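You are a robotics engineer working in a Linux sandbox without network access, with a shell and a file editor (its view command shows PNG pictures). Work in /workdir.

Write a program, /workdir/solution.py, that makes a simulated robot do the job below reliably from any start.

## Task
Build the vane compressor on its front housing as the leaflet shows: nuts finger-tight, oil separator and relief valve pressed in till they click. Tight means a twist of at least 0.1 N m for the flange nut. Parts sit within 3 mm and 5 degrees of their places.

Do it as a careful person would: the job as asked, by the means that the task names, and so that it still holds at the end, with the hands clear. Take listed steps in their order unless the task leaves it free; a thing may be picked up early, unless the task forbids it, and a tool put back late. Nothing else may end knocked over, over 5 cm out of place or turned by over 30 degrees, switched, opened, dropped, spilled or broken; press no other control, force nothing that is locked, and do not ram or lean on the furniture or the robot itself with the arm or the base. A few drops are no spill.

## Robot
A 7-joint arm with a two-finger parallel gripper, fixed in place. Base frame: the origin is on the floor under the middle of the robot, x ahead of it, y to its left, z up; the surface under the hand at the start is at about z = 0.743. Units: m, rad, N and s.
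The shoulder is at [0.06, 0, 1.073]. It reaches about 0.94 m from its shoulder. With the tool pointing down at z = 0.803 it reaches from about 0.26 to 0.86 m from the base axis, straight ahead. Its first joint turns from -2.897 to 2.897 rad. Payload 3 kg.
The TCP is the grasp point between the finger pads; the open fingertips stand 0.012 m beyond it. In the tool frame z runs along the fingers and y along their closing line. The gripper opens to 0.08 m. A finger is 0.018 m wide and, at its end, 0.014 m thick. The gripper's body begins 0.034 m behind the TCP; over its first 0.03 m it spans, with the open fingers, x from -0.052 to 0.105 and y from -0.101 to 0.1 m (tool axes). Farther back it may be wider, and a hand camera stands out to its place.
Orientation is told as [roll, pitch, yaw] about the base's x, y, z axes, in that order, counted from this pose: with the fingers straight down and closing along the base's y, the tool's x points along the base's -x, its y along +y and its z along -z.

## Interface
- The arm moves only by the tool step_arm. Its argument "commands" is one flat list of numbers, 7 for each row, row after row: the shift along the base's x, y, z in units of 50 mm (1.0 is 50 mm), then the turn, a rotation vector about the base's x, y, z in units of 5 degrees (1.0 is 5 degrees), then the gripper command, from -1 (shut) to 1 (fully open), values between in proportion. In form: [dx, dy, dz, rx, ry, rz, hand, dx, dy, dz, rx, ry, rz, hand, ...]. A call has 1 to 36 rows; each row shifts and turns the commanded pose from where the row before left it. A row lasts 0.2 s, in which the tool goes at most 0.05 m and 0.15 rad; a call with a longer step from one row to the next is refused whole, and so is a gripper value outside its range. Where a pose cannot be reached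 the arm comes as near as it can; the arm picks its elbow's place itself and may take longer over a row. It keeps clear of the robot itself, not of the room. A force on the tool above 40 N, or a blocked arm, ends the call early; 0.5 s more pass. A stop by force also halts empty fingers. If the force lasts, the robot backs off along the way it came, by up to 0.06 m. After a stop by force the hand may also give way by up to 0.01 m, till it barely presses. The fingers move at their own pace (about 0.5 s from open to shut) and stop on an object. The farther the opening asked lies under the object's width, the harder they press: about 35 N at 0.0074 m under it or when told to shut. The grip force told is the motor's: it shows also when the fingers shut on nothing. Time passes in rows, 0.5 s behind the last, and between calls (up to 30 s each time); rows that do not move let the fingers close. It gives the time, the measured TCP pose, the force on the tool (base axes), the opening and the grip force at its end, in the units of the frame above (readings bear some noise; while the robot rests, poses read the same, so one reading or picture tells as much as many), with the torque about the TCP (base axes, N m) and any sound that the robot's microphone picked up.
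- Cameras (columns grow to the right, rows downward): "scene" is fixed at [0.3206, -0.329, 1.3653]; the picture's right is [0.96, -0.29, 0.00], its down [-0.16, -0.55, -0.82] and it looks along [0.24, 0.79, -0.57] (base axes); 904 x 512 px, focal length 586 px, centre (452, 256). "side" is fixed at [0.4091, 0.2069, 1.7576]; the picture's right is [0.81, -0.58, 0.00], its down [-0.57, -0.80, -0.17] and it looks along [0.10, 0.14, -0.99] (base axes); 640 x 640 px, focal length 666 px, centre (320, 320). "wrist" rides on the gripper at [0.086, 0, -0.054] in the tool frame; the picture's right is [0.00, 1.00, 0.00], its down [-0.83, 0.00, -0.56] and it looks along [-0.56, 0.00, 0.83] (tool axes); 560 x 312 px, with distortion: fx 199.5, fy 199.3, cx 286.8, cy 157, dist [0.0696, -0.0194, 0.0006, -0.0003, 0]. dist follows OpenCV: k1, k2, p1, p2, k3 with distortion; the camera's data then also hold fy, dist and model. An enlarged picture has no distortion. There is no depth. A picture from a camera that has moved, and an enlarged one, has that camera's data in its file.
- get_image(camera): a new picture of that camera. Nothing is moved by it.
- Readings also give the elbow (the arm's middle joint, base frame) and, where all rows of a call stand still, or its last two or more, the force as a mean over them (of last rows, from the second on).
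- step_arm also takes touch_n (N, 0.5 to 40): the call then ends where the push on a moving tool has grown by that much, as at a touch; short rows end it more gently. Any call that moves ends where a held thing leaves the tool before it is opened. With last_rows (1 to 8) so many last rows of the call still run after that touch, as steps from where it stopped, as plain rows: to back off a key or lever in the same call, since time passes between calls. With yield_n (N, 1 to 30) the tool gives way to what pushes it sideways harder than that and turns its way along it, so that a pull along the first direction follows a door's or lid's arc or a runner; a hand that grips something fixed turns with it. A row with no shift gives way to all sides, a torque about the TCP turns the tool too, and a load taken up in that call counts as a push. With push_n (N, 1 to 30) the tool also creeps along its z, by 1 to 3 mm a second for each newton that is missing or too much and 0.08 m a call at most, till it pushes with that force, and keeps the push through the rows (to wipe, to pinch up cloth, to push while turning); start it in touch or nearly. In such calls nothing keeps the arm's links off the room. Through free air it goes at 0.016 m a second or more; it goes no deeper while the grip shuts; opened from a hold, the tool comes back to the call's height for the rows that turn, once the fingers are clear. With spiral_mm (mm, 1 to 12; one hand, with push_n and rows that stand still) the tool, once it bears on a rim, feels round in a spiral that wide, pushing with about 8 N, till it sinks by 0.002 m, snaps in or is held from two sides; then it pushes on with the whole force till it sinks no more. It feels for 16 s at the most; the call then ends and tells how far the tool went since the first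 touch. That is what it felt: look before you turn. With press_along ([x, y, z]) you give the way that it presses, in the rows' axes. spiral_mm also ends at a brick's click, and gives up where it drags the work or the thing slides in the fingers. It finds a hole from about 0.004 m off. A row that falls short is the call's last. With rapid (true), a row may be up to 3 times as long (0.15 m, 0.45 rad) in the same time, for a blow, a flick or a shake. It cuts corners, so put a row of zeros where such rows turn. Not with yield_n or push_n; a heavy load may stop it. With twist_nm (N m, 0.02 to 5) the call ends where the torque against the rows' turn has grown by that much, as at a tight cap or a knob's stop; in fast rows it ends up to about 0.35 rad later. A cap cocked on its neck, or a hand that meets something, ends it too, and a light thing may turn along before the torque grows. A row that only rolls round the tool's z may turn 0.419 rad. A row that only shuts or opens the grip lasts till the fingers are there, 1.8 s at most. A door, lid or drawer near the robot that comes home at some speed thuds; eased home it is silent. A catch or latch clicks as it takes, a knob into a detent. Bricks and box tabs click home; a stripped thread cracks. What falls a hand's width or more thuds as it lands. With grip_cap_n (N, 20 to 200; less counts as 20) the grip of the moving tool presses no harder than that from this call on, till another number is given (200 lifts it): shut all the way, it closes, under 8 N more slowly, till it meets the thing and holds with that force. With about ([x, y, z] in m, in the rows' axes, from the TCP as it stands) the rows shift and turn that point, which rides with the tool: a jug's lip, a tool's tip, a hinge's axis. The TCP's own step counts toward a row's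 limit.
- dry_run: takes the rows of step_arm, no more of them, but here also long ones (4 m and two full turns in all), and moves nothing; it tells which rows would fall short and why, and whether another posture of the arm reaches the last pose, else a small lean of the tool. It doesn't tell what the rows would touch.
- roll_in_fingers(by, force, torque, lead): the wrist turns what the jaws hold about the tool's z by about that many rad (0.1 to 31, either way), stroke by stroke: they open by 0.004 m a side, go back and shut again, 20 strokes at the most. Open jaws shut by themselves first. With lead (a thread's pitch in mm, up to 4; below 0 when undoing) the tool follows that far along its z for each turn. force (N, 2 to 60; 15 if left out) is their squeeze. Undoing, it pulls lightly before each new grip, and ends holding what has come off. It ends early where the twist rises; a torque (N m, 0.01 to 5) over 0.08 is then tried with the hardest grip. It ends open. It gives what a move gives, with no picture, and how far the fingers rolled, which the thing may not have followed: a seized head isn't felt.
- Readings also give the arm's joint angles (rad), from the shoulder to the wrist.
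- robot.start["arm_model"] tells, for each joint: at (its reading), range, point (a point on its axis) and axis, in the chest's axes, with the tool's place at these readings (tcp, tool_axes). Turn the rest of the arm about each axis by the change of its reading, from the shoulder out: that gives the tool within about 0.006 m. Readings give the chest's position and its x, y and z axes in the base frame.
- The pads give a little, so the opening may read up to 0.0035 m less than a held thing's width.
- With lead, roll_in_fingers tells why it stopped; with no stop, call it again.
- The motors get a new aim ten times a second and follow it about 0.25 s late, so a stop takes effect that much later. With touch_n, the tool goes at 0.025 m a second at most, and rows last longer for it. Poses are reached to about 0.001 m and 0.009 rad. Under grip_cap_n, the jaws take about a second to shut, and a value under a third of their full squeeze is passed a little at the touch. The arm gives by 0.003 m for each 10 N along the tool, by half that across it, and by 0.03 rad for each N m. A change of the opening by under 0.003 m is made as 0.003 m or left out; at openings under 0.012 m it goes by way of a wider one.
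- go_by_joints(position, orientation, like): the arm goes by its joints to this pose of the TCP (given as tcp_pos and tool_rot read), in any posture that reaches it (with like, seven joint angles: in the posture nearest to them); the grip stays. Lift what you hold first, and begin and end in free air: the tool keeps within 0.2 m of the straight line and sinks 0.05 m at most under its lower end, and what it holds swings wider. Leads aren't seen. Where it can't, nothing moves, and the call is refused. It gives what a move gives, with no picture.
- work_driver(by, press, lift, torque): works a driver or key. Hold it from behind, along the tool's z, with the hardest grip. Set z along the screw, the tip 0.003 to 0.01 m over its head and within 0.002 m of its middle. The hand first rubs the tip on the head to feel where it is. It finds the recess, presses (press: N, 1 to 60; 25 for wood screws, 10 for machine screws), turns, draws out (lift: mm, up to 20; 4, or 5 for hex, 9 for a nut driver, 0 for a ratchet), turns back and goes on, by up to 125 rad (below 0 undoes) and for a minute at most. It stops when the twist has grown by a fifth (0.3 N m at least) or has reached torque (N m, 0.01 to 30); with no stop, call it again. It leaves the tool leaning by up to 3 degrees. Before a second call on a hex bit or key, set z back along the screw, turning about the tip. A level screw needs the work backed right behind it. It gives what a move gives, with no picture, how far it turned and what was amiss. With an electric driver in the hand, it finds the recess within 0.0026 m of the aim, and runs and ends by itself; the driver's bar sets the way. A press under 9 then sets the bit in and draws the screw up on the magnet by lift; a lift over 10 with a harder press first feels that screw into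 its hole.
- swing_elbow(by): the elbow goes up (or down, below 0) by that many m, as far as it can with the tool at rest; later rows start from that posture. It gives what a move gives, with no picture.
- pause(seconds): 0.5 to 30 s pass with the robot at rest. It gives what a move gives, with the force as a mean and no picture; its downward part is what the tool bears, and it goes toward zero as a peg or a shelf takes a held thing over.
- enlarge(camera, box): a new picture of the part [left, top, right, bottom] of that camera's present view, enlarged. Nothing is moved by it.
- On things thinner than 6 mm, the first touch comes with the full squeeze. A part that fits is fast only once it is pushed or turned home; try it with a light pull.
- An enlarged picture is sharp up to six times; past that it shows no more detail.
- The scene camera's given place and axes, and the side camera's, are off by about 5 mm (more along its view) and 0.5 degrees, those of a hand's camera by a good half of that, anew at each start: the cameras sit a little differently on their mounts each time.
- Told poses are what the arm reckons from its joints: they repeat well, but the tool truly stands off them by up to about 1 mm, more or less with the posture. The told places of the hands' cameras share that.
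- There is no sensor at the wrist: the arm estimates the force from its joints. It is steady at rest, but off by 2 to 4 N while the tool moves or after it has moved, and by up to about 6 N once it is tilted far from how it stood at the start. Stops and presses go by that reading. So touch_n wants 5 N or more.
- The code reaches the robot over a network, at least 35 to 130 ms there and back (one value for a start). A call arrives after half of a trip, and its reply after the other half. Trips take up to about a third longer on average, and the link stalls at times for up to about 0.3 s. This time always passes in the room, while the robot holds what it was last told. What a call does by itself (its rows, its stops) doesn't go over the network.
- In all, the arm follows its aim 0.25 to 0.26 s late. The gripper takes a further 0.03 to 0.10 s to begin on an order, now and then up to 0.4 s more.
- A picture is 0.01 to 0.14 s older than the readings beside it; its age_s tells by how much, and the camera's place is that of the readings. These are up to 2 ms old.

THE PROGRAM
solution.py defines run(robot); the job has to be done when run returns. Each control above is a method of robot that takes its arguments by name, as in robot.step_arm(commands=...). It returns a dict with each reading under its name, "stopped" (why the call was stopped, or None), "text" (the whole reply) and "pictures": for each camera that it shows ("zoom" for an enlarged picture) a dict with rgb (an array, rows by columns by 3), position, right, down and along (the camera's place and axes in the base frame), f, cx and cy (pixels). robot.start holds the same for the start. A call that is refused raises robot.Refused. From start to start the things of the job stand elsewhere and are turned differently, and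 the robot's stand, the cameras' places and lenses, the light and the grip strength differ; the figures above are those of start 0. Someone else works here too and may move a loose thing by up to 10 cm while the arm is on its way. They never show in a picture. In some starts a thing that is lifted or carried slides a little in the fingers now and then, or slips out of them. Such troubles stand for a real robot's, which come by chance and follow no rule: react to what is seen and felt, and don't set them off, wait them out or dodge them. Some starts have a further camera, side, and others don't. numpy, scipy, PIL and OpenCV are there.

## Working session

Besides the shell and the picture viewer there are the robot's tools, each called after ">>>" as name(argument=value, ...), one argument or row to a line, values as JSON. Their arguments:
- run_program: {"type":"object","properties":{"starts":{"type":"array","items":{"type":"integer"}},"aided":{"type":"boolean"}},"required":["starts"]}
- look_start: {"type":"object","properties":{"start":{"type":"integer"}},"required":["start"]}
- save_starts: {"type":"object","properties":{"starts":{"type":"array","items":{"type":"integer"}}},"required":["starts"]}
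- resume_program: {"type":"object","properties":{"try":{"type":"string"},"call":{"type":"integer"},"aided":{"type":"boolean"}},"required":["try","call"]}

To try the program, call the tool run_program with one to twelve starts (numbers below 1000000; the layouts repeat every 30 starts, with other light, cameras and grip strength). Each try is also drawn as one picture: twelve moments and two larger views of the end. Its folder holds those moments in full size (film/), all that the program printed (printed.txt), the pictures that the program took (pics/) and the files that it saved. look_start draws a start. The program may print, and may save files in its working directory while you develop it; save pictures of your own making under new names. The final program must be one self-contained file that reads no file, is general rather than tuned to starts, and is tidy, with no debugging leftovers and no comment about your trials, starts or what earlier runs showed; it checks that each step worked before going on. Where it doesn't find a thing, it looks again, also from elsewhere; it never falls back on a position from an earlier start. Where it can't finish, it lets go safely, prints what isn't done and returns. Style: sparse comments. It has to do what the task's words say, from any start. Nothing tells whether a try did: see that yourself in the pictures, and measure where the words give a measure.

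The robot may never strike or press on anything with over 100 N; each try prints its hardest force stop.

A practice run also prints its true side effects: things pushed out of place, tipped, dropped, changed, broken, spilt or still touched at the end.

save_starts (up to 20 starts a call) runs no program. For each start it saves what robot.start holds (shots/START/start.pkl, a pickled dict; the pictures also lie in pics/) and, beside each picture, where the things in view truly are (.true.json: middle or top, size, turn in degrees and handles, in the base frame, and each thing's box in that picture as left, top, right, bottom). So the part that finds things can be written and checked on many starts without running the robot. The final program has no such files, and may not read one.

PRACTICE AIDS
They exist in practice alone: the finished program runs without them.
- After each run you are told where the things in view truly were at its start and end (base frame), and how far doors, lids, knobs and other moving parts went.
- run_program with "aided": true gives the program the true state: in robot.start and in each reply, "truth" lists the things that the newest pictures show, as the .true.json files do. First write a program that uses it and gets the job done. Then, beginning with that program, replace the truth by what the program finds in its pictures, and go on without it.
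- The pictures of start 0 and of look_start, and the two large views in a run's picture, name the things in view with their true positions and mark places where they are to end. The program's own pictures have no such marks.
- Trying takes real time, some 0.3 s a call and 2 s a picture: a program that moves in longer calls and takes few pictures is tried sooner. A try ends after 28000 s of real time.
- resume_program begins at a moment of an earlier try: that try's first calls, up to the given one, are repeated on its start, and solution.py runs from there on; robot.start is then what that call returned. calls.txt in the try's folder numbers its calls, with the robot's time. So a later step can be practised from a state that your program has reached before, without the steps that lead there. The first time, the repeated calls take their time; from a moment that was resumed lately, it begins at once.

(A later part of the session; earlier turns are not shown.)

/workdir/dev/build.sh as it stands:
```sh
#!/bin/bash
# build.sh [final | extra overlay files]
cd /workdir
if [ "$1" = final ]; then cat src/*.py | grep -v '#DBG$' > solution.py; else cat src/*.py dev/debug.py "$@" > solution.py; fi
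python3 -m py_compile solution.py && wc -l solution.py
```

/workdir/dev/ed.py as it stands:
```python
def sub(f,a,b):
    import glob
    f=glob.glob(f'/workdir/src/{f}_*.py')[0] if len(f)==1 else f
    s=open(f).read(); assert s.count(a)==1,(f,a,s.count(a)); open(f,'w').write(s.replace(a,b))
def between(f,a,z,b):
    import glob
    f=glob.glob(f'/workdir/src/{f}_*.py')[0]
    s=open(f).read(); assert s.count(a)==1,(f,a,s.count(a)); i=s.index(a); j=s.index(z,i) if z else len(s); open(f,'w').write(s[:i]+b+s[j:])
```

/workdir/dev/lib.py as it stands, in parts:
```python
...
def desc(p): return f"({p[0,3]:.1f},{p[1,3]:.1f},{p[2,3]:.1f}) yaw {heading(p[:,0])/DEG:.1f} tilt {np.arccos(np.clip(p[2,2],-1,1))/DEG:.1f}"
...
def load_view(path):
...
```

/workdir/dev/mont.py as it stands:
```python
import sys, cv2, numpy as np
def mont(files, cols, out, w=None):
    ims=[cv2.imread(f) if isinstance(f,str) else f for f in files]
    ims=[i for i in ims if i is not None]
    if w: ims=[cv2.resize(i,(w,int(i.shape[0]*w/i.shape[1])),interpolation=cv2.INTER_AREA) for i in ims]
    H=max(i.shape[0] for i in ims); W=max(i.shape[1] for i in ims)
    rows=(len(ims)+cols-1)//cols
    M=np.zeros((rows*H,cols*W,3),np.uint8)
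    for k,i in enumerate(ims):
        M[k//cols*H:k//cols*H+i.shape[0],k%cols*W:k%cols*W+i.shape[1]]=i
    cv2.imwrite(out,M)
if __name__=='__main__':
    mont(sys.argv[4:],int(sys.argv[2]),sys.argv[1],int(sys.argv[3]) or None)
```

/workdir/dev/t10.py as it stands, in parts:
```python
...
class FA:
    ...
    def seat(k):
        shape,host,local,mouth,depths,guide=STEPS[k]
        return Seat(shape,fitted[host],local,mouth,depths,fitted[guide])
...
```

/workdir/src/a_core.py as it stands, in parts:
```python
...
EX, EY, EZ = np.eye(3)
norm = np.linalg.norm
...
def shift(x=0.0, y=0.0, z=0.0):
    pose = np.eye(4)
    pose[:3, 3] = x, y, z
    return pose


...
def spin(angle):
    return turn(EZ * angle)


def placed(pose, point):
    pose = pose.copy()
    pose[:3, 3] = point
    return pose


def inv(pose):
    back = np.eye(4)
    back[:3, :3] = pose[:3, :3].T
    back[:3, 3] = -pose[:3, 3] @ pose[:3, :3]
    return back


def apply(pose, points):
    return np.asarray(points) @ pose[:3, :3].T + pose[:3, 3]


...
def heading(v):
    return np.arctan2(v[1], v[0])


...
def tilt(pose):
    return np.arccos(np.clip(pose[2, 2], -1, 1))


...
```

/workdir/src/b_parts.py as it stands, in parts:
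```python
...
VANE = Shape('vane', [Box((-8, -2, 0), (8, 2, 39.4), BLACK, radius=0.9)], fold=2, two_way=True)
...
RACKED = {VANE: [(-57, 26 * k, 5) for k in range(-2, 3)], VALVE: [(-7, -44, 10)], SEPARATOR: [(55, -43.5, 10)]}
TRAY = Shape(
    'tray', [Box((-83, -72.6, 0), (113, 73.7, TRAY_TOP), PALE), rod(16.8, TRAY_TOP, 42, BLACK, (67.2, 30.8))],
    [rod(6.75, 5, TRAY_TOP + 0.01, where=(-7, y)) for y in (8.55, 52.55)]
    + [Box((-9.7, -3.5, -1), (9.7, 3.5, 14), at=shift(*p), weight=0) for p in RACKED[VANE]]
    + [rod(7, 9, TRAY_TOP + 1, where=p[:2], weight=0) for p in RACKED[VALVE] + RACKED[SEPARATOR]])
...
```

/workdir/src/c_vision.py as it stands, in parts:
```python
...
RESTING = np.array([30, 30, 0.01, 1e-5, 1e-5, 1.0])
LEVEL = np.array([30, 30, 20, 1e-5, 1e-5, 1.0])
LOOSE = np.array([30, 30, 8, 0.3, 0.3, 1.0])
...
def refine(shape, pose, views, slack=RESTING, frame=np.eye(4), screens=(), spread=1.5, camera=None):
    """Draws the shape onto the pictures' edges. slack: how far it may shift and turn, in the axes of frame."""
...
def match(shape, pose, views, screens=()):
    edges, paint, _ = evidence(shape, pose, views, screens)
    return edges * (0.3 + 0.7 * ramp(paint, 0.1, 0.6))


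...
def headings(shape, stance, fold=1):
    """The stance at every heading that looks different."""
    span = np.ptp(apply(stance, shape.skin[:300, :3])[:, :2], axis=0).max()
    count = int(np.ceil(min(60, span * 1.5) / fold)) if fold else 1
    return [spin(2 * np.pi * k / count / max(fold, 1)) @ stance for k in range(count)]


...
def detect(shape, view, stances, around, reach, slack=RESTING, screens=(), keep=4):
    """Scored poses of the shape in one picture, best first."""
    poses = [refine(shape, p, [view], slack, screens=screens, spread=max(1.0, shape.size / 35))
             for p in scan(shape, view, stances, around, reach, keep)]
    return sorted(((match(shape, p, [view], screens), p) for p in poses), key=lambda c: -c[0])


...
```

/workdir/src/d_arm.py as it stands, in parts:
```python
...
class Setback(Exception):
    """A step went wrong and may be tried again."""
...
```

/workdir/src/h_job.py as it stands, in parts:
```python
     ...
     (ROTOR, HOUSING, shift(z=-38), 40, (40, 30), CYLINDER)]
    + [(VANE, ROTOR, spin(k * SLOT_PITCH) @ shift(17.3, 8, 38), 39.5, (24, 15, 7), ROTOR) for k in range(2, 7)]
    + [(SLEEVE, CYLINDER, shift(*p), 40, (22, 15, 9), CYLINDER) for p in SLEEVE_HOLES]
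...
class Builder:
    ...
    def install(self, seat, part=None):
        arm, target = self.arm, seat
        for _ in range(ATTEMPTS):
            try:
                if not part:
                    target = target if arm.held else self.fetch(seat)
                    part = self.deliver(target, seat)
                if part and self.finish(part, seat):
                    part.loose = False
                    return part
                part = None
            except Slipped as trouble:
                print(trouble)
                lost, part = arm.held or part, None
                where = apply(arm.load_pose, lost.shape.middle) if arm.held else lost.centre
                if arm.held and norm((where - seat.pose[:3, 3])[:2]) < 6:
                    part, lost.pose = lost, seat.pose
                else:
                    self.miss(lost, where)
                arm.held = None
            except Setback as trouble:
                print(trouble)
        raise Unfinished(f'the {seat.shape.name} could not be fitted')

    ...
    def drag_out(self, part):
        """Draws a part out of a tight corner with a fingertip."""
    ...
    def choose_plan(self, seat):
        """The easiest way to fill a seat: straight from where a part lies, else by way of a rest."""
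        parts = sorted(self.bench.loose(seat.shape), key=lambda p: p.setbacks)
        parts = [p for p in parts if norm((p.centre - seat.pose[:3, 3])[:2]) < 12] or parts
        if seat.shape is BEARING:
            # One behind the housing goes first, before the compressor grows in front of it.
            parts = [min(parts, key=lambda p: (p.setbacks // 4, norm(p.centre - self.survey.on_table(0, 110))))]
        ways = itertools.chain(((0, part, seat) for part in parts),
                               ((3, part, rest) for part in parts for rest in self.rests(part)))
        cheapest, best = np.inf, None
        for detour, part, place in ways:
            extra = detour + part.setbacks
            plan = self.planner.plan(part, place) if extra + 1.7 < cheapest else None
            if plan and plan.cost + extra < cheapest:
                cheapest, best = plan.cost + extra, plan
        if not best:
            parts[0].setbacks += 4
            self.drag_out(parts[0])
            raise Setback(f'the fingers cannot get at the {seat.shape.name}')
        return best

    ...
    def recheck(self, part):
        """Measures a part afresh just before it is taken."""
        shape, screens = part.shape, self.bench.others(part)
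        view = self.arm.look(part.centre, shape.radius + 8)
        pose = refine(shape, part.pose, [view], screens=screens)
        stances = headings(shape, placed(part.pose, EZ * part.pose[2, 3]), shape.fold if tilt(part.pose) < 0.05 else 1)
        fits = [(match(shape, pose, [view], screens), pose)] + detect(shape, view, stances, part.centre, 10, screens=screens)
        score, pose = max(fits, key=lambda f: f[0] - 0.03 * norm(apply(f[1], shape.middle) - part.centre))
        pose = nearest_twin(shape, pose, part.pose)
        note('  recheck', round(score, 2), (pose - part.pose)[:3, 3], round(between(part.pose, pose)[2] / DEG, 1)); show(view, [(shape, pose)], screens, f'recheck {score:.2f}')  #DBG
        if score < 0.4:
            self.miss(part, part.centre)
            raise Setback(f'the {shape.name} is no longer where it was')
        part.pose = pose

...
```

```bash
cd /workdir/dev && cat > t13.py <<'EOF'
from lib import *
import glob, pickle
for run in sys.argv[1:]:
  for f in sorted(glob.glob(f'/workdir/runs/{run}*/v*recheck.pkl')):
    v, items, screens = load_view(f)
    shape, pose = items[0]
    if shape is not VANE: continue
    tray = [p for s, p in screens if s is TRAY][0]
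    nominal = min((tray @ shift(*p) for p in RACKED[VANE]), key=lambda p: norm(p[:3, 3] - pose[:3, 3]))
    out = []
    for dx in (-7.5, -4.8, -3, -1.5, 0, 1.5, 3, 4.8, 7.5):
        p = refine(shape, nominal @ shift(dx), [v], screens=screens)
        out.append(f'{(inv(nominal) @ p)[0, 3]:.1f}:{match(shape, p, [v], screens):.2f}')
    print(f[-28:-12], desc(inv(nominal) @ pose), *out)
EOF
python3 t13.py 021 022 023
```

```text
/021_start2/v011 (-0.4,0.3,-0.0) yaw 0.4 tilt 0.0 -3.8:0.63 -0.4:0.60 -0.4:0.60 -0.4:0.61 -0.4:0.60 -0.4:0.61 -0.4:0.61 8.5:0.69 8.5:0.69
/021_start2/v014 (-0.6,0.3,-0.0) yaw 1.1 tilt 0.0 -0.5:0.68 -0.5:0.68 -0.5:0.68 -0.5:0.68 -0.5:0.68 -0.5:0.68 -0.5:0.68 -0.5:0.68 8.6:0.67
/021_start2/v017 (-0.0,0.0,-0.0) yaw 1.0 tilt 0.0 -8.7:0.51 -0.0:0.68 -0.0:0.68 -0.0:0.68 -0.0:0.68 -0.0:0.68 -0.0:0.68 -0.0:0.68 8.1:0.66
/021_start2/v020 (-0.4,-0.2,-0.0) yaw 0.5 tilt 0.0 -0.5:0.64 -0.4:0.63 -0.4:0.63 -0.4:0.63 -0.4:0.63 3.3:0.61 3.3:0.61 3.3:0.60 8.4:0.66
/021_start2/v023 (-0.1,0.1,-0.0) yaw -0.5 tilt 0.0 -8.1:0.55 -0.0:0.63 -0.0:0.63 -0.0:0.63 -0.0:0.63 -0.0:0.64 -0.0:0.63 -0.0:0.63 8.8:0.63
/022_start3/v016 (-0.6,0.6,-0.0) yaw -0.2 tilt 0.0 -4.7:0.60 -4.7:0.60 -0.6:0.73 -0.6:0.73 -0.6:0.73 -0.6:0.73 -0.6:0.73 -0.6:0.73 8.3:0.67
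/022_start3/v018 (107.5,142.4,79.4) yaw 100.5 tilt 0.1 -7.5:0.00 -4.8:0.00 -3.0:0.00 -1.5:0.00 0.0:0.00 1.5:0.00 3.0:0.00 4.8:0.00 7.5:0.00
/022_start3/v019 (109.0,140.0,79.4) yaw 97.3 tilt 0.1 -7.5:0.00 -4.8:0.00 -3.0:0.00 -1.5:0.00 0.0:0.00 1.5:0.00 3.0:0.00 4.8:0.00 7.5:0.00
/022_start3/v020 (108.0,143.1,79.4) yaw 98.0 tilt 0.1 -7.5:0.00 -4.8:0.00 -3.0:0.00 -1.5:0.00 0.0:0.00 1.5:0.00 3.0:0.00 4.8:0.00 7.5:0.00
/022_start3/v021 (108.2,143.0,79.4) yaw 98.7 tilt 0.1 -7.5:0.00 -4.8:0.00 -3.0:0.00 -1.5:0.00 0.0:0.00 1.5:0.00 3.0:0.00 4.8:0.00 7.5:0.00
/022_start3/v022 (108.2,142.5,79.4) yaw 98.6 tilt 0.1 -7.5:0.00 -4.8:0.00 -3.0:0.00 -1.5:0.00 0.0:0.00 1.5:0.00 3.0:0.00 4.8:0.00 7.5:0.00
/022_start3/v023 (108.7,139.7,79.4) yaw 98.2 tilt 0.1 -7.5:0.00 -4.8:0.00 -3.0:0.00 -1.5:0.00 0.0:0.00 1.5:0.00 3.0:0.00 4.8:0.00 7.5:0.00
/022_start3/v024 (108.9,137.3,79.4) yaw 97.0 tilt 0.1 -7.5:0.00 -4.8:0.00 -3.0:0.00 -1.5:0.00 0.0:0.00 1.5:0.00 3.0:0.00 4.8:0.00 7.5:0.00
/022_start3/v025 (109.0,132.9,79.4) yaw 98.1 tilt 0.1 -7.5:0.00 -4.8:0.00 -3.0:0.00 -1.5:0.00 0.0:0.00 1.5:0.00 3.0:0.00 4.8:0.00 7.5:0.00
/022_start3/v026 (109.3,132.9,79.4) yaw 97.2 tilt 0.1 -7.5:0.00 -4.8:0.00 -3.0:0.00 -1.5:0.00 0.0:0.00 1.5:0.00 3.0:0.00 4.8:0.00 7.5:0.00
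/022_start3/v027 (108.2,137.4,79.4) yaw 97.8 tilt 0.1 -7.5:0.00 -4.8:0.00 -3.0:0.00 -1.5:0.00 0.0:0.00 1.5:0.00 3.0:0.00 4.8:0.00 7.5:0.00
/022_start3/v028 (107.2,139.2,79.4) yaw 106.5 tilt 0.1 -7.5:0.00 -4.8:0.00 -3.0:0.00 -1.5:0.00 0.0:0.00 1.5:0.00 3.0:0.00 4.8:0.00 7.5:0.00
/022_start3/v029 (102.6,146.7,79.4) yaw 23.5 tilt 0.1 -7.5:0.00 -4.8:0.00 -3.0:0.00 -1.5:0.00 0.0:0.00 1.5:0.00 3.0:0.00 4.8:0.00 7.5:0.00
/022_start4/v011 (0.1,-0.1,-0.0) yaw 0.0 tilt 0.0 -6.3:0.62 0.1:0.73 0.1:0.74 0.1:0.73 0.1:0.73 0.1:0.73 0.1:0.73 0.1:0.74 8.8:0.69
/022_start4/v015 (0.1,0.0,-0.0) yaw -0.1 tilt 0.0 -2.4:0.69 0.1:0.74 0.1:0.74 0.1:0.74 0.1:0.74 0.1:0.74 0.1:0.74 0.1:0.74 8.2:0.68
/022_start4/v022 (0.1,-0.0,-0.0) yaw -0.3 tilt 0.0 -6.1:0.65 0.1:0.76 0.1:0.76 0.1:0.76 0.1:0.76 0.1:0.76 0.1:0.76 0.1:0.76 8.3:0.70
/022_start4/v025 (-0.0,-0.0,-0.0) yaw 0.0 tilt 0.0 -0.0:0.75 -0.0:0.75 -0.0:0.76 -0.0:0.76 -0.0:0.76 -0.0:0.75 -0.0:0.75 -0.0:0.75 8.2:0.69
/022_start4/v028 (-0.6,-0.2,-0.0) yaw -0.2 tilt 0.0 -0.6:0.76 -0.6:0.76 -0.6:0.76 -0.6:0.76 -0.6:0.76 -0.6:0.76 -0.6:0.76 6.7:0.64 6.7:0.64
023_start12/v027 (-0.8,0.5,-0.0) yaw 1.0 tilt 0.0 -0.8:0.65 -0.8:0.66 -0.8:0.65 -0.8:0.66 -0.8:0.66 -0.8:0.65 -0.8:0.66 -0.8:0.66 7.9:0.66
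023_start12/v030 (-1.2,0.6,-0.0) yaw 1.0 tilt 0.0 -1.2:0.69 -1.2:0.70 -1.2:0.70 -1.2:0.70 -1.2:0.70 -1.2:0.70 -1.2:0.70 -1.2:0.70 7.5:0.65
023_start12/v033 (-0.8,0.3,0.0) yaw 1.4 tilt 0.0 -0.8:0.68 -0.8:0.68 -0.8:0.68 -0.8:0.68 -0.8:0.68 -0.8:0.68 -0.8:0.68 -0.8:0.68 7.8:0.64
023_start12/v036 (-0.8,0.6,0.0) yaw 1.4 tilt 0.0 -4.5:0.65 -0.9:0.68 -0.9:0.68 -0.8:0.68 -0.9:0.68 3.8:0.59 3.9:0.59 3.9:0.59 7.9:0.62
023_start12/v039 (-0.8,0.0,-0.0) yaw 0.9 tilt 0.0 -0.8:0.69 -0.8:0.69 -0.8:0.69 -0.8:0.69 -0.8:0.69 -0.8:0.69 -0.8:0.69 -0.8:0.69 7.8:0.64
/023_start4/v011 (-0.2,0.3,-0.0) yaw 0.2 tilt 0.0 -8.0:0.60 -5.3:0.65 -0.2:0.68 -0.2:0.68 -0.2:0.68 -0.2:0.68 -0.2:0.68 -0.2:0.68 7.8:0.67
/023_start4/v014 (-0.4,0.4,-0.0) yaw 0.2 tilt 0.0 -7.4:0.63 -0.4:0.73 -0.4:0.73 -0.4:0.73 -0.4:0.73 -0.4:0.73 -0.4:0.73 6.4:0.69 7.5:0.67
/023_start4/v017 (-0.6,0.6,-0.0) yaw 0.1 tilt 0.0 -8.5:0.60 -0.6:0.77 -0.6:0.77 -0.6:0.77 -0.6:0.77 -0.6:0.77 -0.6:0.77 -0.6:0.77 7.4:0.66
/023_start4/v020 (-0.4,0.7,-0.0) yaw 0.1 tilt 0.0 -6.2:0.66 -0.4:0.77 -0.4:0.77 -0.4:0.77 -0.4:0.77 -0.4:0.77 -0.4:0.77 -0.4:0.77 7.5:0.68
/023_start4/v023 (-0.4,1.4,-0.0) yaw -0.3 tilt 0.0 -0.4:0.80 -0.4:0.80 -0.4:0.80 -0.4:0.80 -0.4:0.80 -0.4:0.80 6.7:0.67 6.7:0.67 6.7:0.67
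/023_start5/v018 (-0.4,0.0,0.0) yaw 1.8 tilt 0.0 -6.6:0.56 -4.3:0.64 -0.4:0.67 -0.5:0.67 -0.5:0.67 -0.5:0.67 -0.4:0.67 -0.5:0.67 8.5:0.58
/023_start5/v021 (-0.5,0.1,-0.0) yaw 0.7 tilt 0.0 -5.4:0.55 -0.5:0.63 -0.5:0.63 -0.5:0.63 -0.5:0.63 -0.5:0.63 -0.5:0.63 -0.5:0.63 8.4:0.66
/023_start5/v024 (-0.9,0.9,0.0) yaw 1.8 tilt 0.0 -5.1:0.65 -2.7:0.68 -0.9:0.65 -0.9:0.65 -0.9:0.65 -0.9:0.65 -0.9:0.65 8.8:0.54 8.1:0.58
/023_start5/v027 (-0.8,1.3,0.0) yaw 1.2 tilt 0.0 -0.8:0.64 -0.8:0.64 -0.8:0.64 -0.8:0.64 -0.8:0.64 -0.8:0.64 -0.8:0.64 7.2:0.60 8.3:0.61
/023_start5/v030 (-7.2,1.7,-0.0) yaw 2.0 tilt 0.0 6.2:0.57 8.7:0.61 8.7:0.61 8.7:0.61 6.2:0.57 4.2:0.59 4.2:0.59 4.2:0.59 8.7:0.61
```

```bash
cd /workdir/dev && cat > t13.py <<'EOF'
from lib import *
import glob, pickle
SIDEWAYS = np.array([0.01, 30, 0.01, 1e-5, 1e-5, 1.0])
for run in sys.argv[1:]:
  for f in sorted(glob.glob(f'/workdir/runs/{run}*/v*recheck.pkl')):
    v, items, screens = load_view(f)
    shape, pose = items[0]
    if shape is not VANE: continue
    tray = [p for s, p in screens if s is TRAY][0]
    nominal = min((tray @ shift(*p) for p in RACKED[VANE]), key=lambda p: norm(p[:3, 3] - pose[:3, 3]))
    if norm((nominal-pose)[:3,3])>20: continue
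    centre = apply(nominal, shape.middle)
    sight = spin(heading(centre - v.eye))
    poses = [refine(shape, nominal, [v], slack, sight, screens) for slack in (RESTING, SIDEWAYS)]
    stances = headings(shape, placed(nominal, EZ * nominal[2, 3]), shape.fold)
    fits = [(match(shape, p, [v], screens), p) for p in poses] + detect(shape, v, stances, centre, 10, screens=screens)
    score, best = max(fits, key=lambda f: f[0] - 0.03 * norm(apply(f[1], shape.middle) - centre))
    print(f[-28:-12], desc(inv(nominal) @ best), round(score,2), *[f'{(inv(nominal) @ p)[0, 3]:.1f},{(inv(nominal) @ p)[1, 3]:.1f}:{s:.2f}' for s,p in fits])
EOF
python3 t13.py 021 022 023
```

```text
/021_start2/v011 (0.0,0.4,-0.0) yaw 0.2 tilt 0.0 0.59 -0.4,0.4:0.58 0.0,0.4:0.59 8.5,0.4:0.69 8.5,0.2:0.68 -0.4,0.3:0.58 2.6,6.4:0.32
/021_start2/v014 (-0.0,0.3,-0.0) yaw 1.0 tilt 0.0 0.68 -0.5,0.3:0.67 -0.0,0.3:0.68 8.6,0.3:0.69 8.6,0.5:0.67 -0.5,0.3:0.67 2.6,6.5:0.32
/021_start2/v017 (-0.0,0.0,-0.0) yaw 1.0 tilt 0.0 0.67 -0.0,0.0:0.67 -0.0,0.0:0.67 -0.0,0.0:0.67 8.2,0.2:0.67 8.2,0.1:0.67 6.2,6.1:0.30
/021_start2/v020 (-0.0,-0.2,-0.0) yaw 0.4 tilt 0.0 0.67 -0.4,-0.2:0.63 -0.0,-0.2:0.67 8.4,-0.2:0.67 -0.4,-0.2:0.63 5.5,-6.2:0.38 3.6,2.0:0.09
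/021_start2/v023 (-0.1,0.1,-0.0) yaw -0.5 tilt 0.0 0.61 -0.1,0.1:0.61 0.0,0.1:0.61 8.8,-0.0:0.68 8.8,-0.3:0.63 -0.1,0.1:0.61 9.2,5.6:0.32
/022_start3/v016 (0.0,0.6,-0.0) yaw -0.3 tilt 0.0 0.71 -0.6,0.6:0.71 0.0,0.6:0.71 8.3,0.6:0.67 -4.7,0.6:0.60 8.7,-2.1:0.52 5.7,6.5:0.33
/022_start4/v011 (0.1,-0.1,-0.0) yaw 0.2 tilt 0.0 0.73 0.1,-0.1:0.73 0.0,-0.1:0.72 8.8,-0.0:0.70 -6.2,-0.2:0.62 8.2,-2.6:0.53 2.9,5.9:0.29
/022_start4/v015 (0.0,0.0,0.0) yaw -0.1 tilt 0.0 0.76 0.1,0.0:0.74 0.0,0.0:0.76 0.6,0.0:0.72 8.2,0.1:0.69 8.1,-0.7:0.55 6.2,5.9:0.28
/022_start4/v022 (0.0,0.0,-0.0) yaw -0.4 tilt 0.0 0.76 0.1,-0.0:0.76 0.0,0.0:0.76 0.1,-0.0:0.76 8.3,-0.0:0.70 7.9,-2.2:0.51 6.1,5.8:0.32
/022_start4/v025 (-0.0,-0.0,-0.0) yaw 0.0 tilt 0.0 0.75 -0.0,-0.0:0.75 0.0,-0.0:0.74 -0.0,-0.0:0.75 8.2,0.0:0.70 7.9,-1.9:0.51 6.0,5.9:0.31
/022_start4/v028 (-0.6,-0.2,-0.0) yaw -0.2 tilt 0.0 0.76 -0.6,-0.2:0.76 0.0,-0.2:0.73 6.7,-0.3:0.65 6.7,-0.2:0.60 4.4,5.8:0.29 5.2,5.6:0.17
023_start12/v027 (-0.8,0.5,-0.0) yaw 1.0 tilt 0.0 0.66 -0.8,0.5:0.66 0.0,0.5:0.64 7.9,0.7:0.68 7.9,0.7:0.67 5.3,6.6:0.29 5.4,-4.5:0.26
023_start12/v030 (-1.2,0.6,-0.0) yaw 1.0 tilt 0.0 0.7 -1.2,0.6:0.70 0.0,0.6:0.65 -1.2,0.6:0.70 7.4,0.7:0.67 7.5,0.8:0.67 5.0,6.6:0.29
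023_start12/v033 (-0.8,0.3,0.0) yaw 1.4 tilt 0.0 0.69 -0.8,0.3:0.69 -0.0,0.4:0.66 -0.8,0.3:0.69 7.9,0.6:0.65 7.8,0.1:0.56 5.3,6.6:0.29
023_start12/v036 (-0.8,0.6,0.0) yaw 1.4 tilt 0.0 0.69 -0.8,0.6:0.69 -0.0,0.6:0.64 -4.6,0.5:0.66 7.9,0.7:0.63 7.9,0.8:0.63 2.0,-5.1:0.33
023_start12/v039 (-0.0,0.0,-0.0) yaw 0.8 tilt 0.0 0.69 -0.8,0.0:0.70 -0.0,0.0:0.69 -0.8,0.0:0.70 7.7,0.2:0.66 7.7,-0.3:0.56 8.5,6.1:0.32
/023_start4/v011 (-0.2,0.3,-0.0) yaw 0.4 tilt 0.0 0.68 -0.2,0.3:0.68 -0.0,0.3:0.66 -0.2,0.3:0.67 7.7,-1.0:0.53 8.4,6.3:0.31 5.2,5.1:0.23
/023_start4/v014 (-0.0,0.4,-0.0) yaw 0.3 tilt 0.0 0.72 -0.4,0.4:0.73 -0.0,0.4:0.72 7.5,0.4:0.73 -0.4,0.4:0.73 7.5,0.6:0.67 1.6,6.5:0.28
/023_start4/v017 (-0.6,0.6,-0.0) yaw 0.3 tilt 0.0 0.77 -0.6,0.6:0.77 -0.0,0.6:0.75 -0.6,0.6:0.77 -0.6,0.6:0.77 7.4,0.6:0.71 1.5,6.7:0.29
/023_start4/v020 (-0.0,0.7,-0.0) yaw 0.2 tilt 0.0 0.77 -0.4,0.7:0.77 -0.0,0.7:0.77 7.5,0.6:0.73 7.5,0.8:0.68 -5.2,0.6:0.67 5.5,6.7:0.32
/023_start4/v023 (0.0,1.3,-0.0) yaw -0.4 tilt 0.0 0.81 -0.4,1.3:0.80 0.0,1.3:0.81 6.7,1.4:0.68 6.7,1.3:0.60 4.6,7.4:0.34 4.6,-4.2:0.29
/023_start5/v018 (0.0,-0.0,-0.0) yaw 1.3 tilt 0.0 0.67 -0.4,-0.0:0.67 0.0,-0.0:0.67 8.5,0.2:0.59 8.4,-0.4:0.52 5.9,-5.6:0.34 2.5,6.3:0.27
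/023_start5/v021 (0.0,0.1,-0.0) yaw 0.9 tilt 0.0 0.65 -0.5,0.1:0.64 0.0,0.1:0.65 8.4,0.3:0.68 -5.4,0.2:0.55 10.1,-1.1:0.52 8.9,6.1:0.30
/023_start5/v024 (-0.9,0.9,0.0) yaw 1.4 tilt 0.0 0.66 -0.9,0.9:0.66 -0.0,0.9:0.62 8.1,1.0:0.59 -7.8,0.8:0.55 8.1,0.5:0.53 2.1,7.2:0.28
/023_start5/v027 (-0.8,1.2,0.0) yaw 1.0 tilt 0.0 0.65 -0.8,1.2:0.65 0.0,1.2:0.63 -4.3,1.2:0.63 8.3,1.4:0.63 8.2,0.8:0.54 2.4,7.5:0.29
/023_start5/v030 (0.0,1.8,-0.0) yaw 0.5 tilt 0.0 0.59 6.4,1.9:0.59 0.0,1.8:0.59 -7.2,1.7:0.60 8.7,1.9:0.60 8.8,1.0:0.51 10.5,-3.6:0.21
```

```bash
cd /workdir/dev && cat > /tmp/e.py <<'EOF'
from ed import *
sub('c', "LEVEL = np.array(", "SIDEWAYS = np.array([0.01, 30, 0.01, 1e-5, 1e-5, 1.0])\nLEVEL = np.array(")
between('h', "        pose = refine(shape, part.pose, [view], screens=screens)\n        stances", "        score, pose = max(fits", """        sight = spin(heading(part.centre - view.eye))
        poses = [refine(shape, part.pose, [view], slack, sight, screens) for slack in (RESTING, SIDEWAYS)]
        stances = headings(shape, placed(part.pose, EZ * part.pose[2, 3]), shape.fold if tilt(part.pose) < 0.05 else 1)
        fits = [(match(shape, p, [view], screens), p) for p in poses]
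        fits += detect(shape, view, stances, part.centre, 10, screens=screens)
""")
sub('h', "shift(17.3, 8, 38)", "shift(18, 8, 38)")
sub('h', """                    return part
                part = None
""", """                    return part
                if part and part.loose:
                    part = None
""")
sub('h', """            self.drag_out(parts[0])
            raise Setback(f'the fingers cannot get at the {seat.shape.name}')""", """            self.drag_out(parts[0])
            raise Setback(f'the {seat.shape.name} lay where the fingers cannot take it')""")
EOF
PYTHONPATH=. python3 /tmp/e.py && ./build.sh && cat debug.py
```

```text
2027 solution.py


import time as _time, pickle as _pickle, traceback as _tb, os as _os
np.set_printoptions(suppress=True, linewidth=220, precision=2)
_t0 = _time.time(); _shown = [0]; _robot = [None]
def note(*a): print(f'[{_time.time() - _t0:.0f}s #{getattr(_robot[0], "_n", 0)}]', *a, flush=True)
def desc(p): return f"({p[0,3]:.1f},{p[1,3]:.1f},{p[2,3]:.1f}) yaw {heading(p[:,0])/DEG:.1f} tilt {tilt(p)/DEG:.1f}"
def show(v, items, screens=(), text=''):
    im = np.clip(v.rgb[..., ::-1], 0, 255).astype(np.uint8).copy()
    raw = cv2.imencode('.png', np.clip(v.rgb / v.camera.gain + .5, 0, 255).astype(np.uint8))[1]
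    for i, (shape, pose) in enumerate(items):
        e, s = v.features(shape, pose, list(screens) + (items[:i] if text == 'hover' else []))
        for u in v.trace(e, pose)[1]: cv2.circle(im, tuple(int(x) for x in np.clip(u * 16, -1e6, 1e6)), 7, [(0,255,0),(255,0,255),(255,255,0),(0,0,255)][i % 4], -1, cv2.LINE_AA, 4)
    _shown[0] += 1
    label = f'{_shown[0]} {text}'
    cv2.putText(im, label, (4, 18), 0, .6, (0,0,0), 3); cv2.putText(im, label, (4, 18), 0, .6, (0,255,255), 1)
    name = f'v{_shown[0]:03d}_{text.split()[0]}'
    cv2.imwrite(name + '.jpg', im)
    sc = lambda l: [(s.name, p) for s, p in l]
    _pickle.dump(dict(raw=raw, told=v.told, f=v.f, centre=v.centre, mount=v.camera.mount, gain=v.camera.gain, own=sc(v.screens), items=sc(items), screens=sc(screens)), open(name + '.pkl', 'wb'))
    print('        <', name)
def checkpoint(b):
    a = b.arm
    _pickle.dump(dict(things=[(t.shape.name, t.pose.tolist(), t.loose, t.setbacks) for t in b.bench.things], table=float(b.bench.table), clutter=b.bench.clutter.round().astype(int).tolist(),
                      mount=a.camera.mount.tolist(), gain=a.camera.gain.tolist(), aim=a.aim.tolist(), opening=float(a.opening), done=b.done), open(f'ck{b.done:02d}.pkl', 'wb'))
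    note('checkpoint', b.done)
def after_step(b):
    checkpoint(b)
    if 'truth' not in b.arm.robot.start: return
    H = b.survey.housing.pose
    for t in b.arm.robot.get_image(camera='wrist')['truth']:
        q = apply(inv(H), np.array(t['centre']) * 1e3)
        if np.hypot(*q[:2]) < 60 and t['name'] == STEPS[b.done - 1][0].name: note('  TRUTH', t['name'], q.round(1), round(t['yaw'] - heading(H[:3, 0]) / DEG, 1), t['tilt'], np.array(t['foot_top_z']) * 1e3 - H[2, 3])
_run = run
def run(robot):
    _robot[0] = robot
    try: _run(robot)
    except Exception: print(_tb.format_exc())
    note('END')
    print('\n' * 2500)
```

>>> run_program(
  starts=[3,9,11,0],
  aided=true,
)

```text
start 3: the program ran to its end; ended at 1207 s after 751 calls; force stops 0; side effects: none; picture: runs/024_start3/film.png
truly, at the start (base frame, m): needle bearing middle [0.229, 0.768, 0.756], turned -158.0 degrees; needle bearing middle [0.298, 0.801, 0.756], turned -61.0 degrees; oval cylinder middle [0.287, 0.478, 0.768], turned 24.0 degrees; slotted rotor middle [0.591, 0.602, 0.8], turned 34.0 degrees; vane middle [0.548, 0.438, 0.772], turned 49.0 degrees; vane middle [0.568, 0.421, 0.772], turned 49.0 degrees; vane middle [0.588, 0.404, 0.772], turned 49.0 degrees; vane middle [0.607, 0.387, 0.772], turned 49.0 degrees; vane middle [0.627, 0.37, 0.772], turned 49.0 degrees; valve sleeve middle [0.425, 0.412, 0.767], turned 112.0 degrees; valve sleeve middle [0.729, 0.377, 0.767], turned -80.0 degrees; end plate middle [0.391, 0.744, 0.761], turned -49.0 degrees; flange nut middle [0.362, 0.653, 0.757], turned -122.0 degrees; flange nut middle [0.356, 0.578, 0.757], turned -36.0 degrees; flange nut middle [0.427, 0.489, 0.757], turned -23.0 degrees;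 flange nut middle [0.398, 0.546, 0.757], turned 39.0 degrees
truly, at the end (base frame, m): needle bearing middle [0.497, 0.616, 0.802], turned 111.0 degrees; needle bearing middle [0.497, 0.616, 0.868], turned -45.0 degrees; oval cylinder middle [0.496, 0.616, 0.83], turned -40.0 degrees; slotted rotor middle [0.497, 0.616, 0.824], turned 38.0 degrees; vane middle [0.505, 0.632, 0.829], turned 38.0 degrees; vane middle [0.515, 0.613, 0.829], turned -34.0 degrees; vane middle [0.5, 0.598, 0.829], turned -105.0 degrees; vane middle [0.481, 0.607, 0.829], turned -178.0 degrees; vane middle [0.484, 0.628, 0.829], turned 110.0 degrees; valve sleeve middle [0.522, 0.646, 0.829], turned 125.0 degrees; valve sleeve middle [0.47, 0.587, 0.829], turned 105.0 degrees; end plate middle [0.497, 0.616, 0.863], turned -40.0 degrees; flange nut middle [0.455, 0.616, 0.873], turned -113.0 degrees; flange nut middle [0.5, 0.656, 0.873], turned -56.0 degrees; flange nut middle [0.536, 0.626, 0.873], turned -55.0 degrees; flange nut middle [0.503, 0.575, 0.873], turned 66.0 degrees

start 9: the program ran to its end; ended at 1626 s after 917 calls; force stops 0; side effects: none; picture: runs/024_start9/film.png
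truly, at the start (base frame, m): needle bearing middle [0.419, 0.677, 0.744], turned 134.0 degrees; needle bearing middle [0.558, 0.678, 0.744], turned 43.0 degrees; oval cylinder middle [0.407, 0.385, 0.756], turned 64.0 degrees; slotted rotor middle [0.597, 0.517, 0.788], turned 70.0 degrees; vane middle [0.561, 0.404, 0.761], turned 44.0 degrees; vane middle [0.579, 0.386, 0.761], turned 44.0 degrees; vane middle [0.597, 0.367, 0.761], turned 44.0 degrees; vane middle [0.615, 0.348, 0.761], turned 44.0 degrees; vane middle [0.633, 0.329, 0.761], turned 44.0 degrees; valve sleeve middle [0.612, 0.22, 0.756], turned 145.0 degrees; valve sleeve middle [0.684, 0.565, 0.756], turned 6.0 degrees; end plate middle [0.413, 0.803, 0.749], turned 158.0 degrees; flange nut middle [0.403, 0.578, 0.745], turned -61.0 degrees; flange nut middle [0.411, 0.511, 0.745], turned -61.0 degrees; flange nut middle [0.469, 0.486, 0.745], turned -38.0 degrees; flange nut middle [0.506, 0.455, 0.745], turned 13.0 degrees
truly, at the end (base frame, m): needle bearing middle [0.525, 0.575, 0.79], turned 77.0 degrees; needle bearing middle [0.524, 0.575, 0.856], turned -23.0 degrees; oval cylinder middle [0.525, 0.574, 0.818], turned -44.0 degrees; slotted rotor middle [0.525, 0.574, 0.812], turned 102.0 degrees; vane middle [0.534, 0.59, 0.818], turned 30.0 degrees; vane middle [0.542, 0.57, 0.818], turned -42.0 degrees; vane middle [0.525, 0.556, 0.818], turned -114.0 degrees; vane middle [0.507, 0.568, 0.818], turned 175.0 degrees; vane middle [0.513, 0.589, 0.818], turned 103.0 degrees; valve sleeve middle [0.552, 0.603, 0.818], turned 126.0 degrees; valve sleeve middle [0.498, 0.545, 0.818], turned 108.0 degrees; end plate middle [0.524, 0.574, 0.851], turned -45.0 degrees; flange nut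 middle [0.484, 0.577, 0.861], turned 5.0 degrees; flange nut middle [0.531, 0.614, 0.861], turned 2.0 degrees; flange nut middle [0.385, 0.364, 0.744], turned -1.0 degrees; flange nut middle [0.565, 0.582, 0.861], turned -10.0 degrees

start 11: the program ran to its end; ended at 1880 s after 1077 calls; force stops 0; side effects: none; picture: runs/024_start11/film.png
truly, at the start (base frame, m): needle bearing middle [0.649, 0.583, 0.746], turned 111.0 degrees; needle bearing middle [0.497, 0.456, 0.746], turned -112.0 degrees; oval cylinder middle [0.386, 0.454, 0.758], turned -72.0 degrees; slotted rotor middle [0.712, 0.475, 0.79], turned 158.0 degrees; vane middle [0.622, 0.235, 0.763], turned 29.0 degrees; vane middle [0.635, 0.212, 0.763], turned 29.0 degrees; vane middle [0.648, 0.19, 0.763], turned 29.0 degrees; vane middle [0.66, 0.167, 0.763], turned 29.0 degrees; vane middle [0.673, 0.144, 0.763], turned 29.0 degrees; valve sleeve middle [0.603, 0.043, 0.758], turned -154.0 degrees; valve sleeve middle [0.866, 0.16, 0.758], turned -28.0 degrees; end plate middle [0.555, 0.542, 0.751], turned -56.0 degrees; flange nut middle [0.494, 0.404, 0.747], turned -57.0 degrees; flange nut middle [0.527, 0.338, 0.747], turned -28.0 degrees; flange nut middle [0.476, 0.366, 0.747], turned -143.0 degrees; flange nut middle [0.551, 0.252, 0.747], turned -29.0 degrees
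truly, at the end (base frame, m): needle bearing middle [0.633, 0.396, 0.859], turned 116.0 degrees; needle bearing middle [0.633, 0.396, 0.793], turned -23.0 degrees; oval cylinder middle [0.633, 0.396, 0.82], turned -58.0 degrees; slotted rotor middle [0.633, 0.396, 0.814], turned 157.0 degrees; vane middle [0.647, 0.407, 0.82], turned 14.0 degrees; vane middle [0.648, 0.386, 0.82], turned -57.0 degrees; vane middle [0.629, 0.378, 0.82], turned -129.0 degrees; vane middle [0.615, 0.394, 0.82], turned 157.0 degrees; vane middle [0.626, 0.412, 0.82], turned 86.0 degrees; valve sleeve middle [0.667, 0.417, 0.82], turned 175.0 degrees; valve sleeve middle [0.6, 0.375, 0.82], turned -70.0 degrees; end plate middle [0.633, 0.396, 0.853], turned -58.0 degrees; flange nut middle [0.649, 0.434, 0.863], turned -78.0 degrees; flange nut middle [0.594, 0.409, 0.863], turned -16.0 degrees; flange nut middle [0.627, 0.355, 0.863], turned -16.0 degrees; flange nut middle [0.674, 0.394, 0.863], turned -77.0 degrees

start 0: the program ran to its end; ended at 1299 s after 765 calls; force stops 0; side effects: none; picture: runs/024_start0/film.png
truly, at the start (base frame, m): needle bearing middle [0.472, 0.645, 0.751], turned -123.0 degrees; needle bearing middle [0.283, 0.574, 0.751], turned 128.0 degrees; oval cylinder middle [0.39, 0.524, 0.763], turned -12.0 degrees; slotted rotor middle [0.495, 0.078, 0.795], turned 137.0 degrees; vane middle [0.633, 0.214, 0.768], turned 34.0 degrees; vane middle [0.648, 0.192, 0.768], turned 34.0 degrees; vane middle [0.663, 0.171, 0.768], turned 34.0 degrees; vane middle [0.678, 0.15, 0.768], turned 34.0 degrees; vane middle [0.692, 0.128, 0.768], turned 34.0 degrees; valve sleeve middle [0.668, 0.41, 0.763], turned -136.0 degrees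; valve sleeve middle [0.513, 0.473, 0.763], turned -20.0 degrees; end plate middle [0.543, 0.584, 0.756], turned 30.0 degrees; flange nut middle [0.464, 0.441, 0.752], turned -71.0 degrees; flange nut middle [0.459, 0.258, 0.752], turned -54.0 degrees; flange nut middle [0.415, 0.365, 0.752], turned -56.0 degrees; flange nut middle [0.563, 0.258, 0.752], turned 143.0 degrees
truly, at the end (base frame, m): needle bearing middle [0.566, 0.386, 0.797], turned -131.0 degrees; needle bearing middle [0.566, 0.386, 0.863], turned 127.0 degrees; oval cylinder middle [0.566, 0.386, 0.825], turned -58.0 degrees; slotted rotor middle [0.566, 0.386, 0.819], turned 158.0 degrees; vane middle [0.561, 0.369, 0.825], turned -130.0 degrees; vane middle [0.547, 0.385, 0.825], turned 158.0 degrees; vane middle [0.559, 0.403, 0.825], turned 86.0 degrees; vane middle [0.581, 0.376, 0.825], turned -58.0 degrees; vane middle [0.579, 0.398, 0.825], turned -166.0 degrees; valve sleeve middle [0.599, 0.407, 0.825], turned -169.0 degrees; valve sleeve middle [0.532, 0.365, 0.825], turned -79.0 degrees; end plate middle [0.566, 0.385, 0.858], turned -58.0 degrees; flange nut middle [0.527, 0.398, 0.868], turned -7.0 degrees; flange nut middle [0.56, 0.345, 0.868], turned -67.0 degrees; flange nut middle [0.581, 0.424, 0.868], turned -67.0 degrees; flange nut middle [0.607, 0.384, 0.868], turned 114.0 degrees
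```

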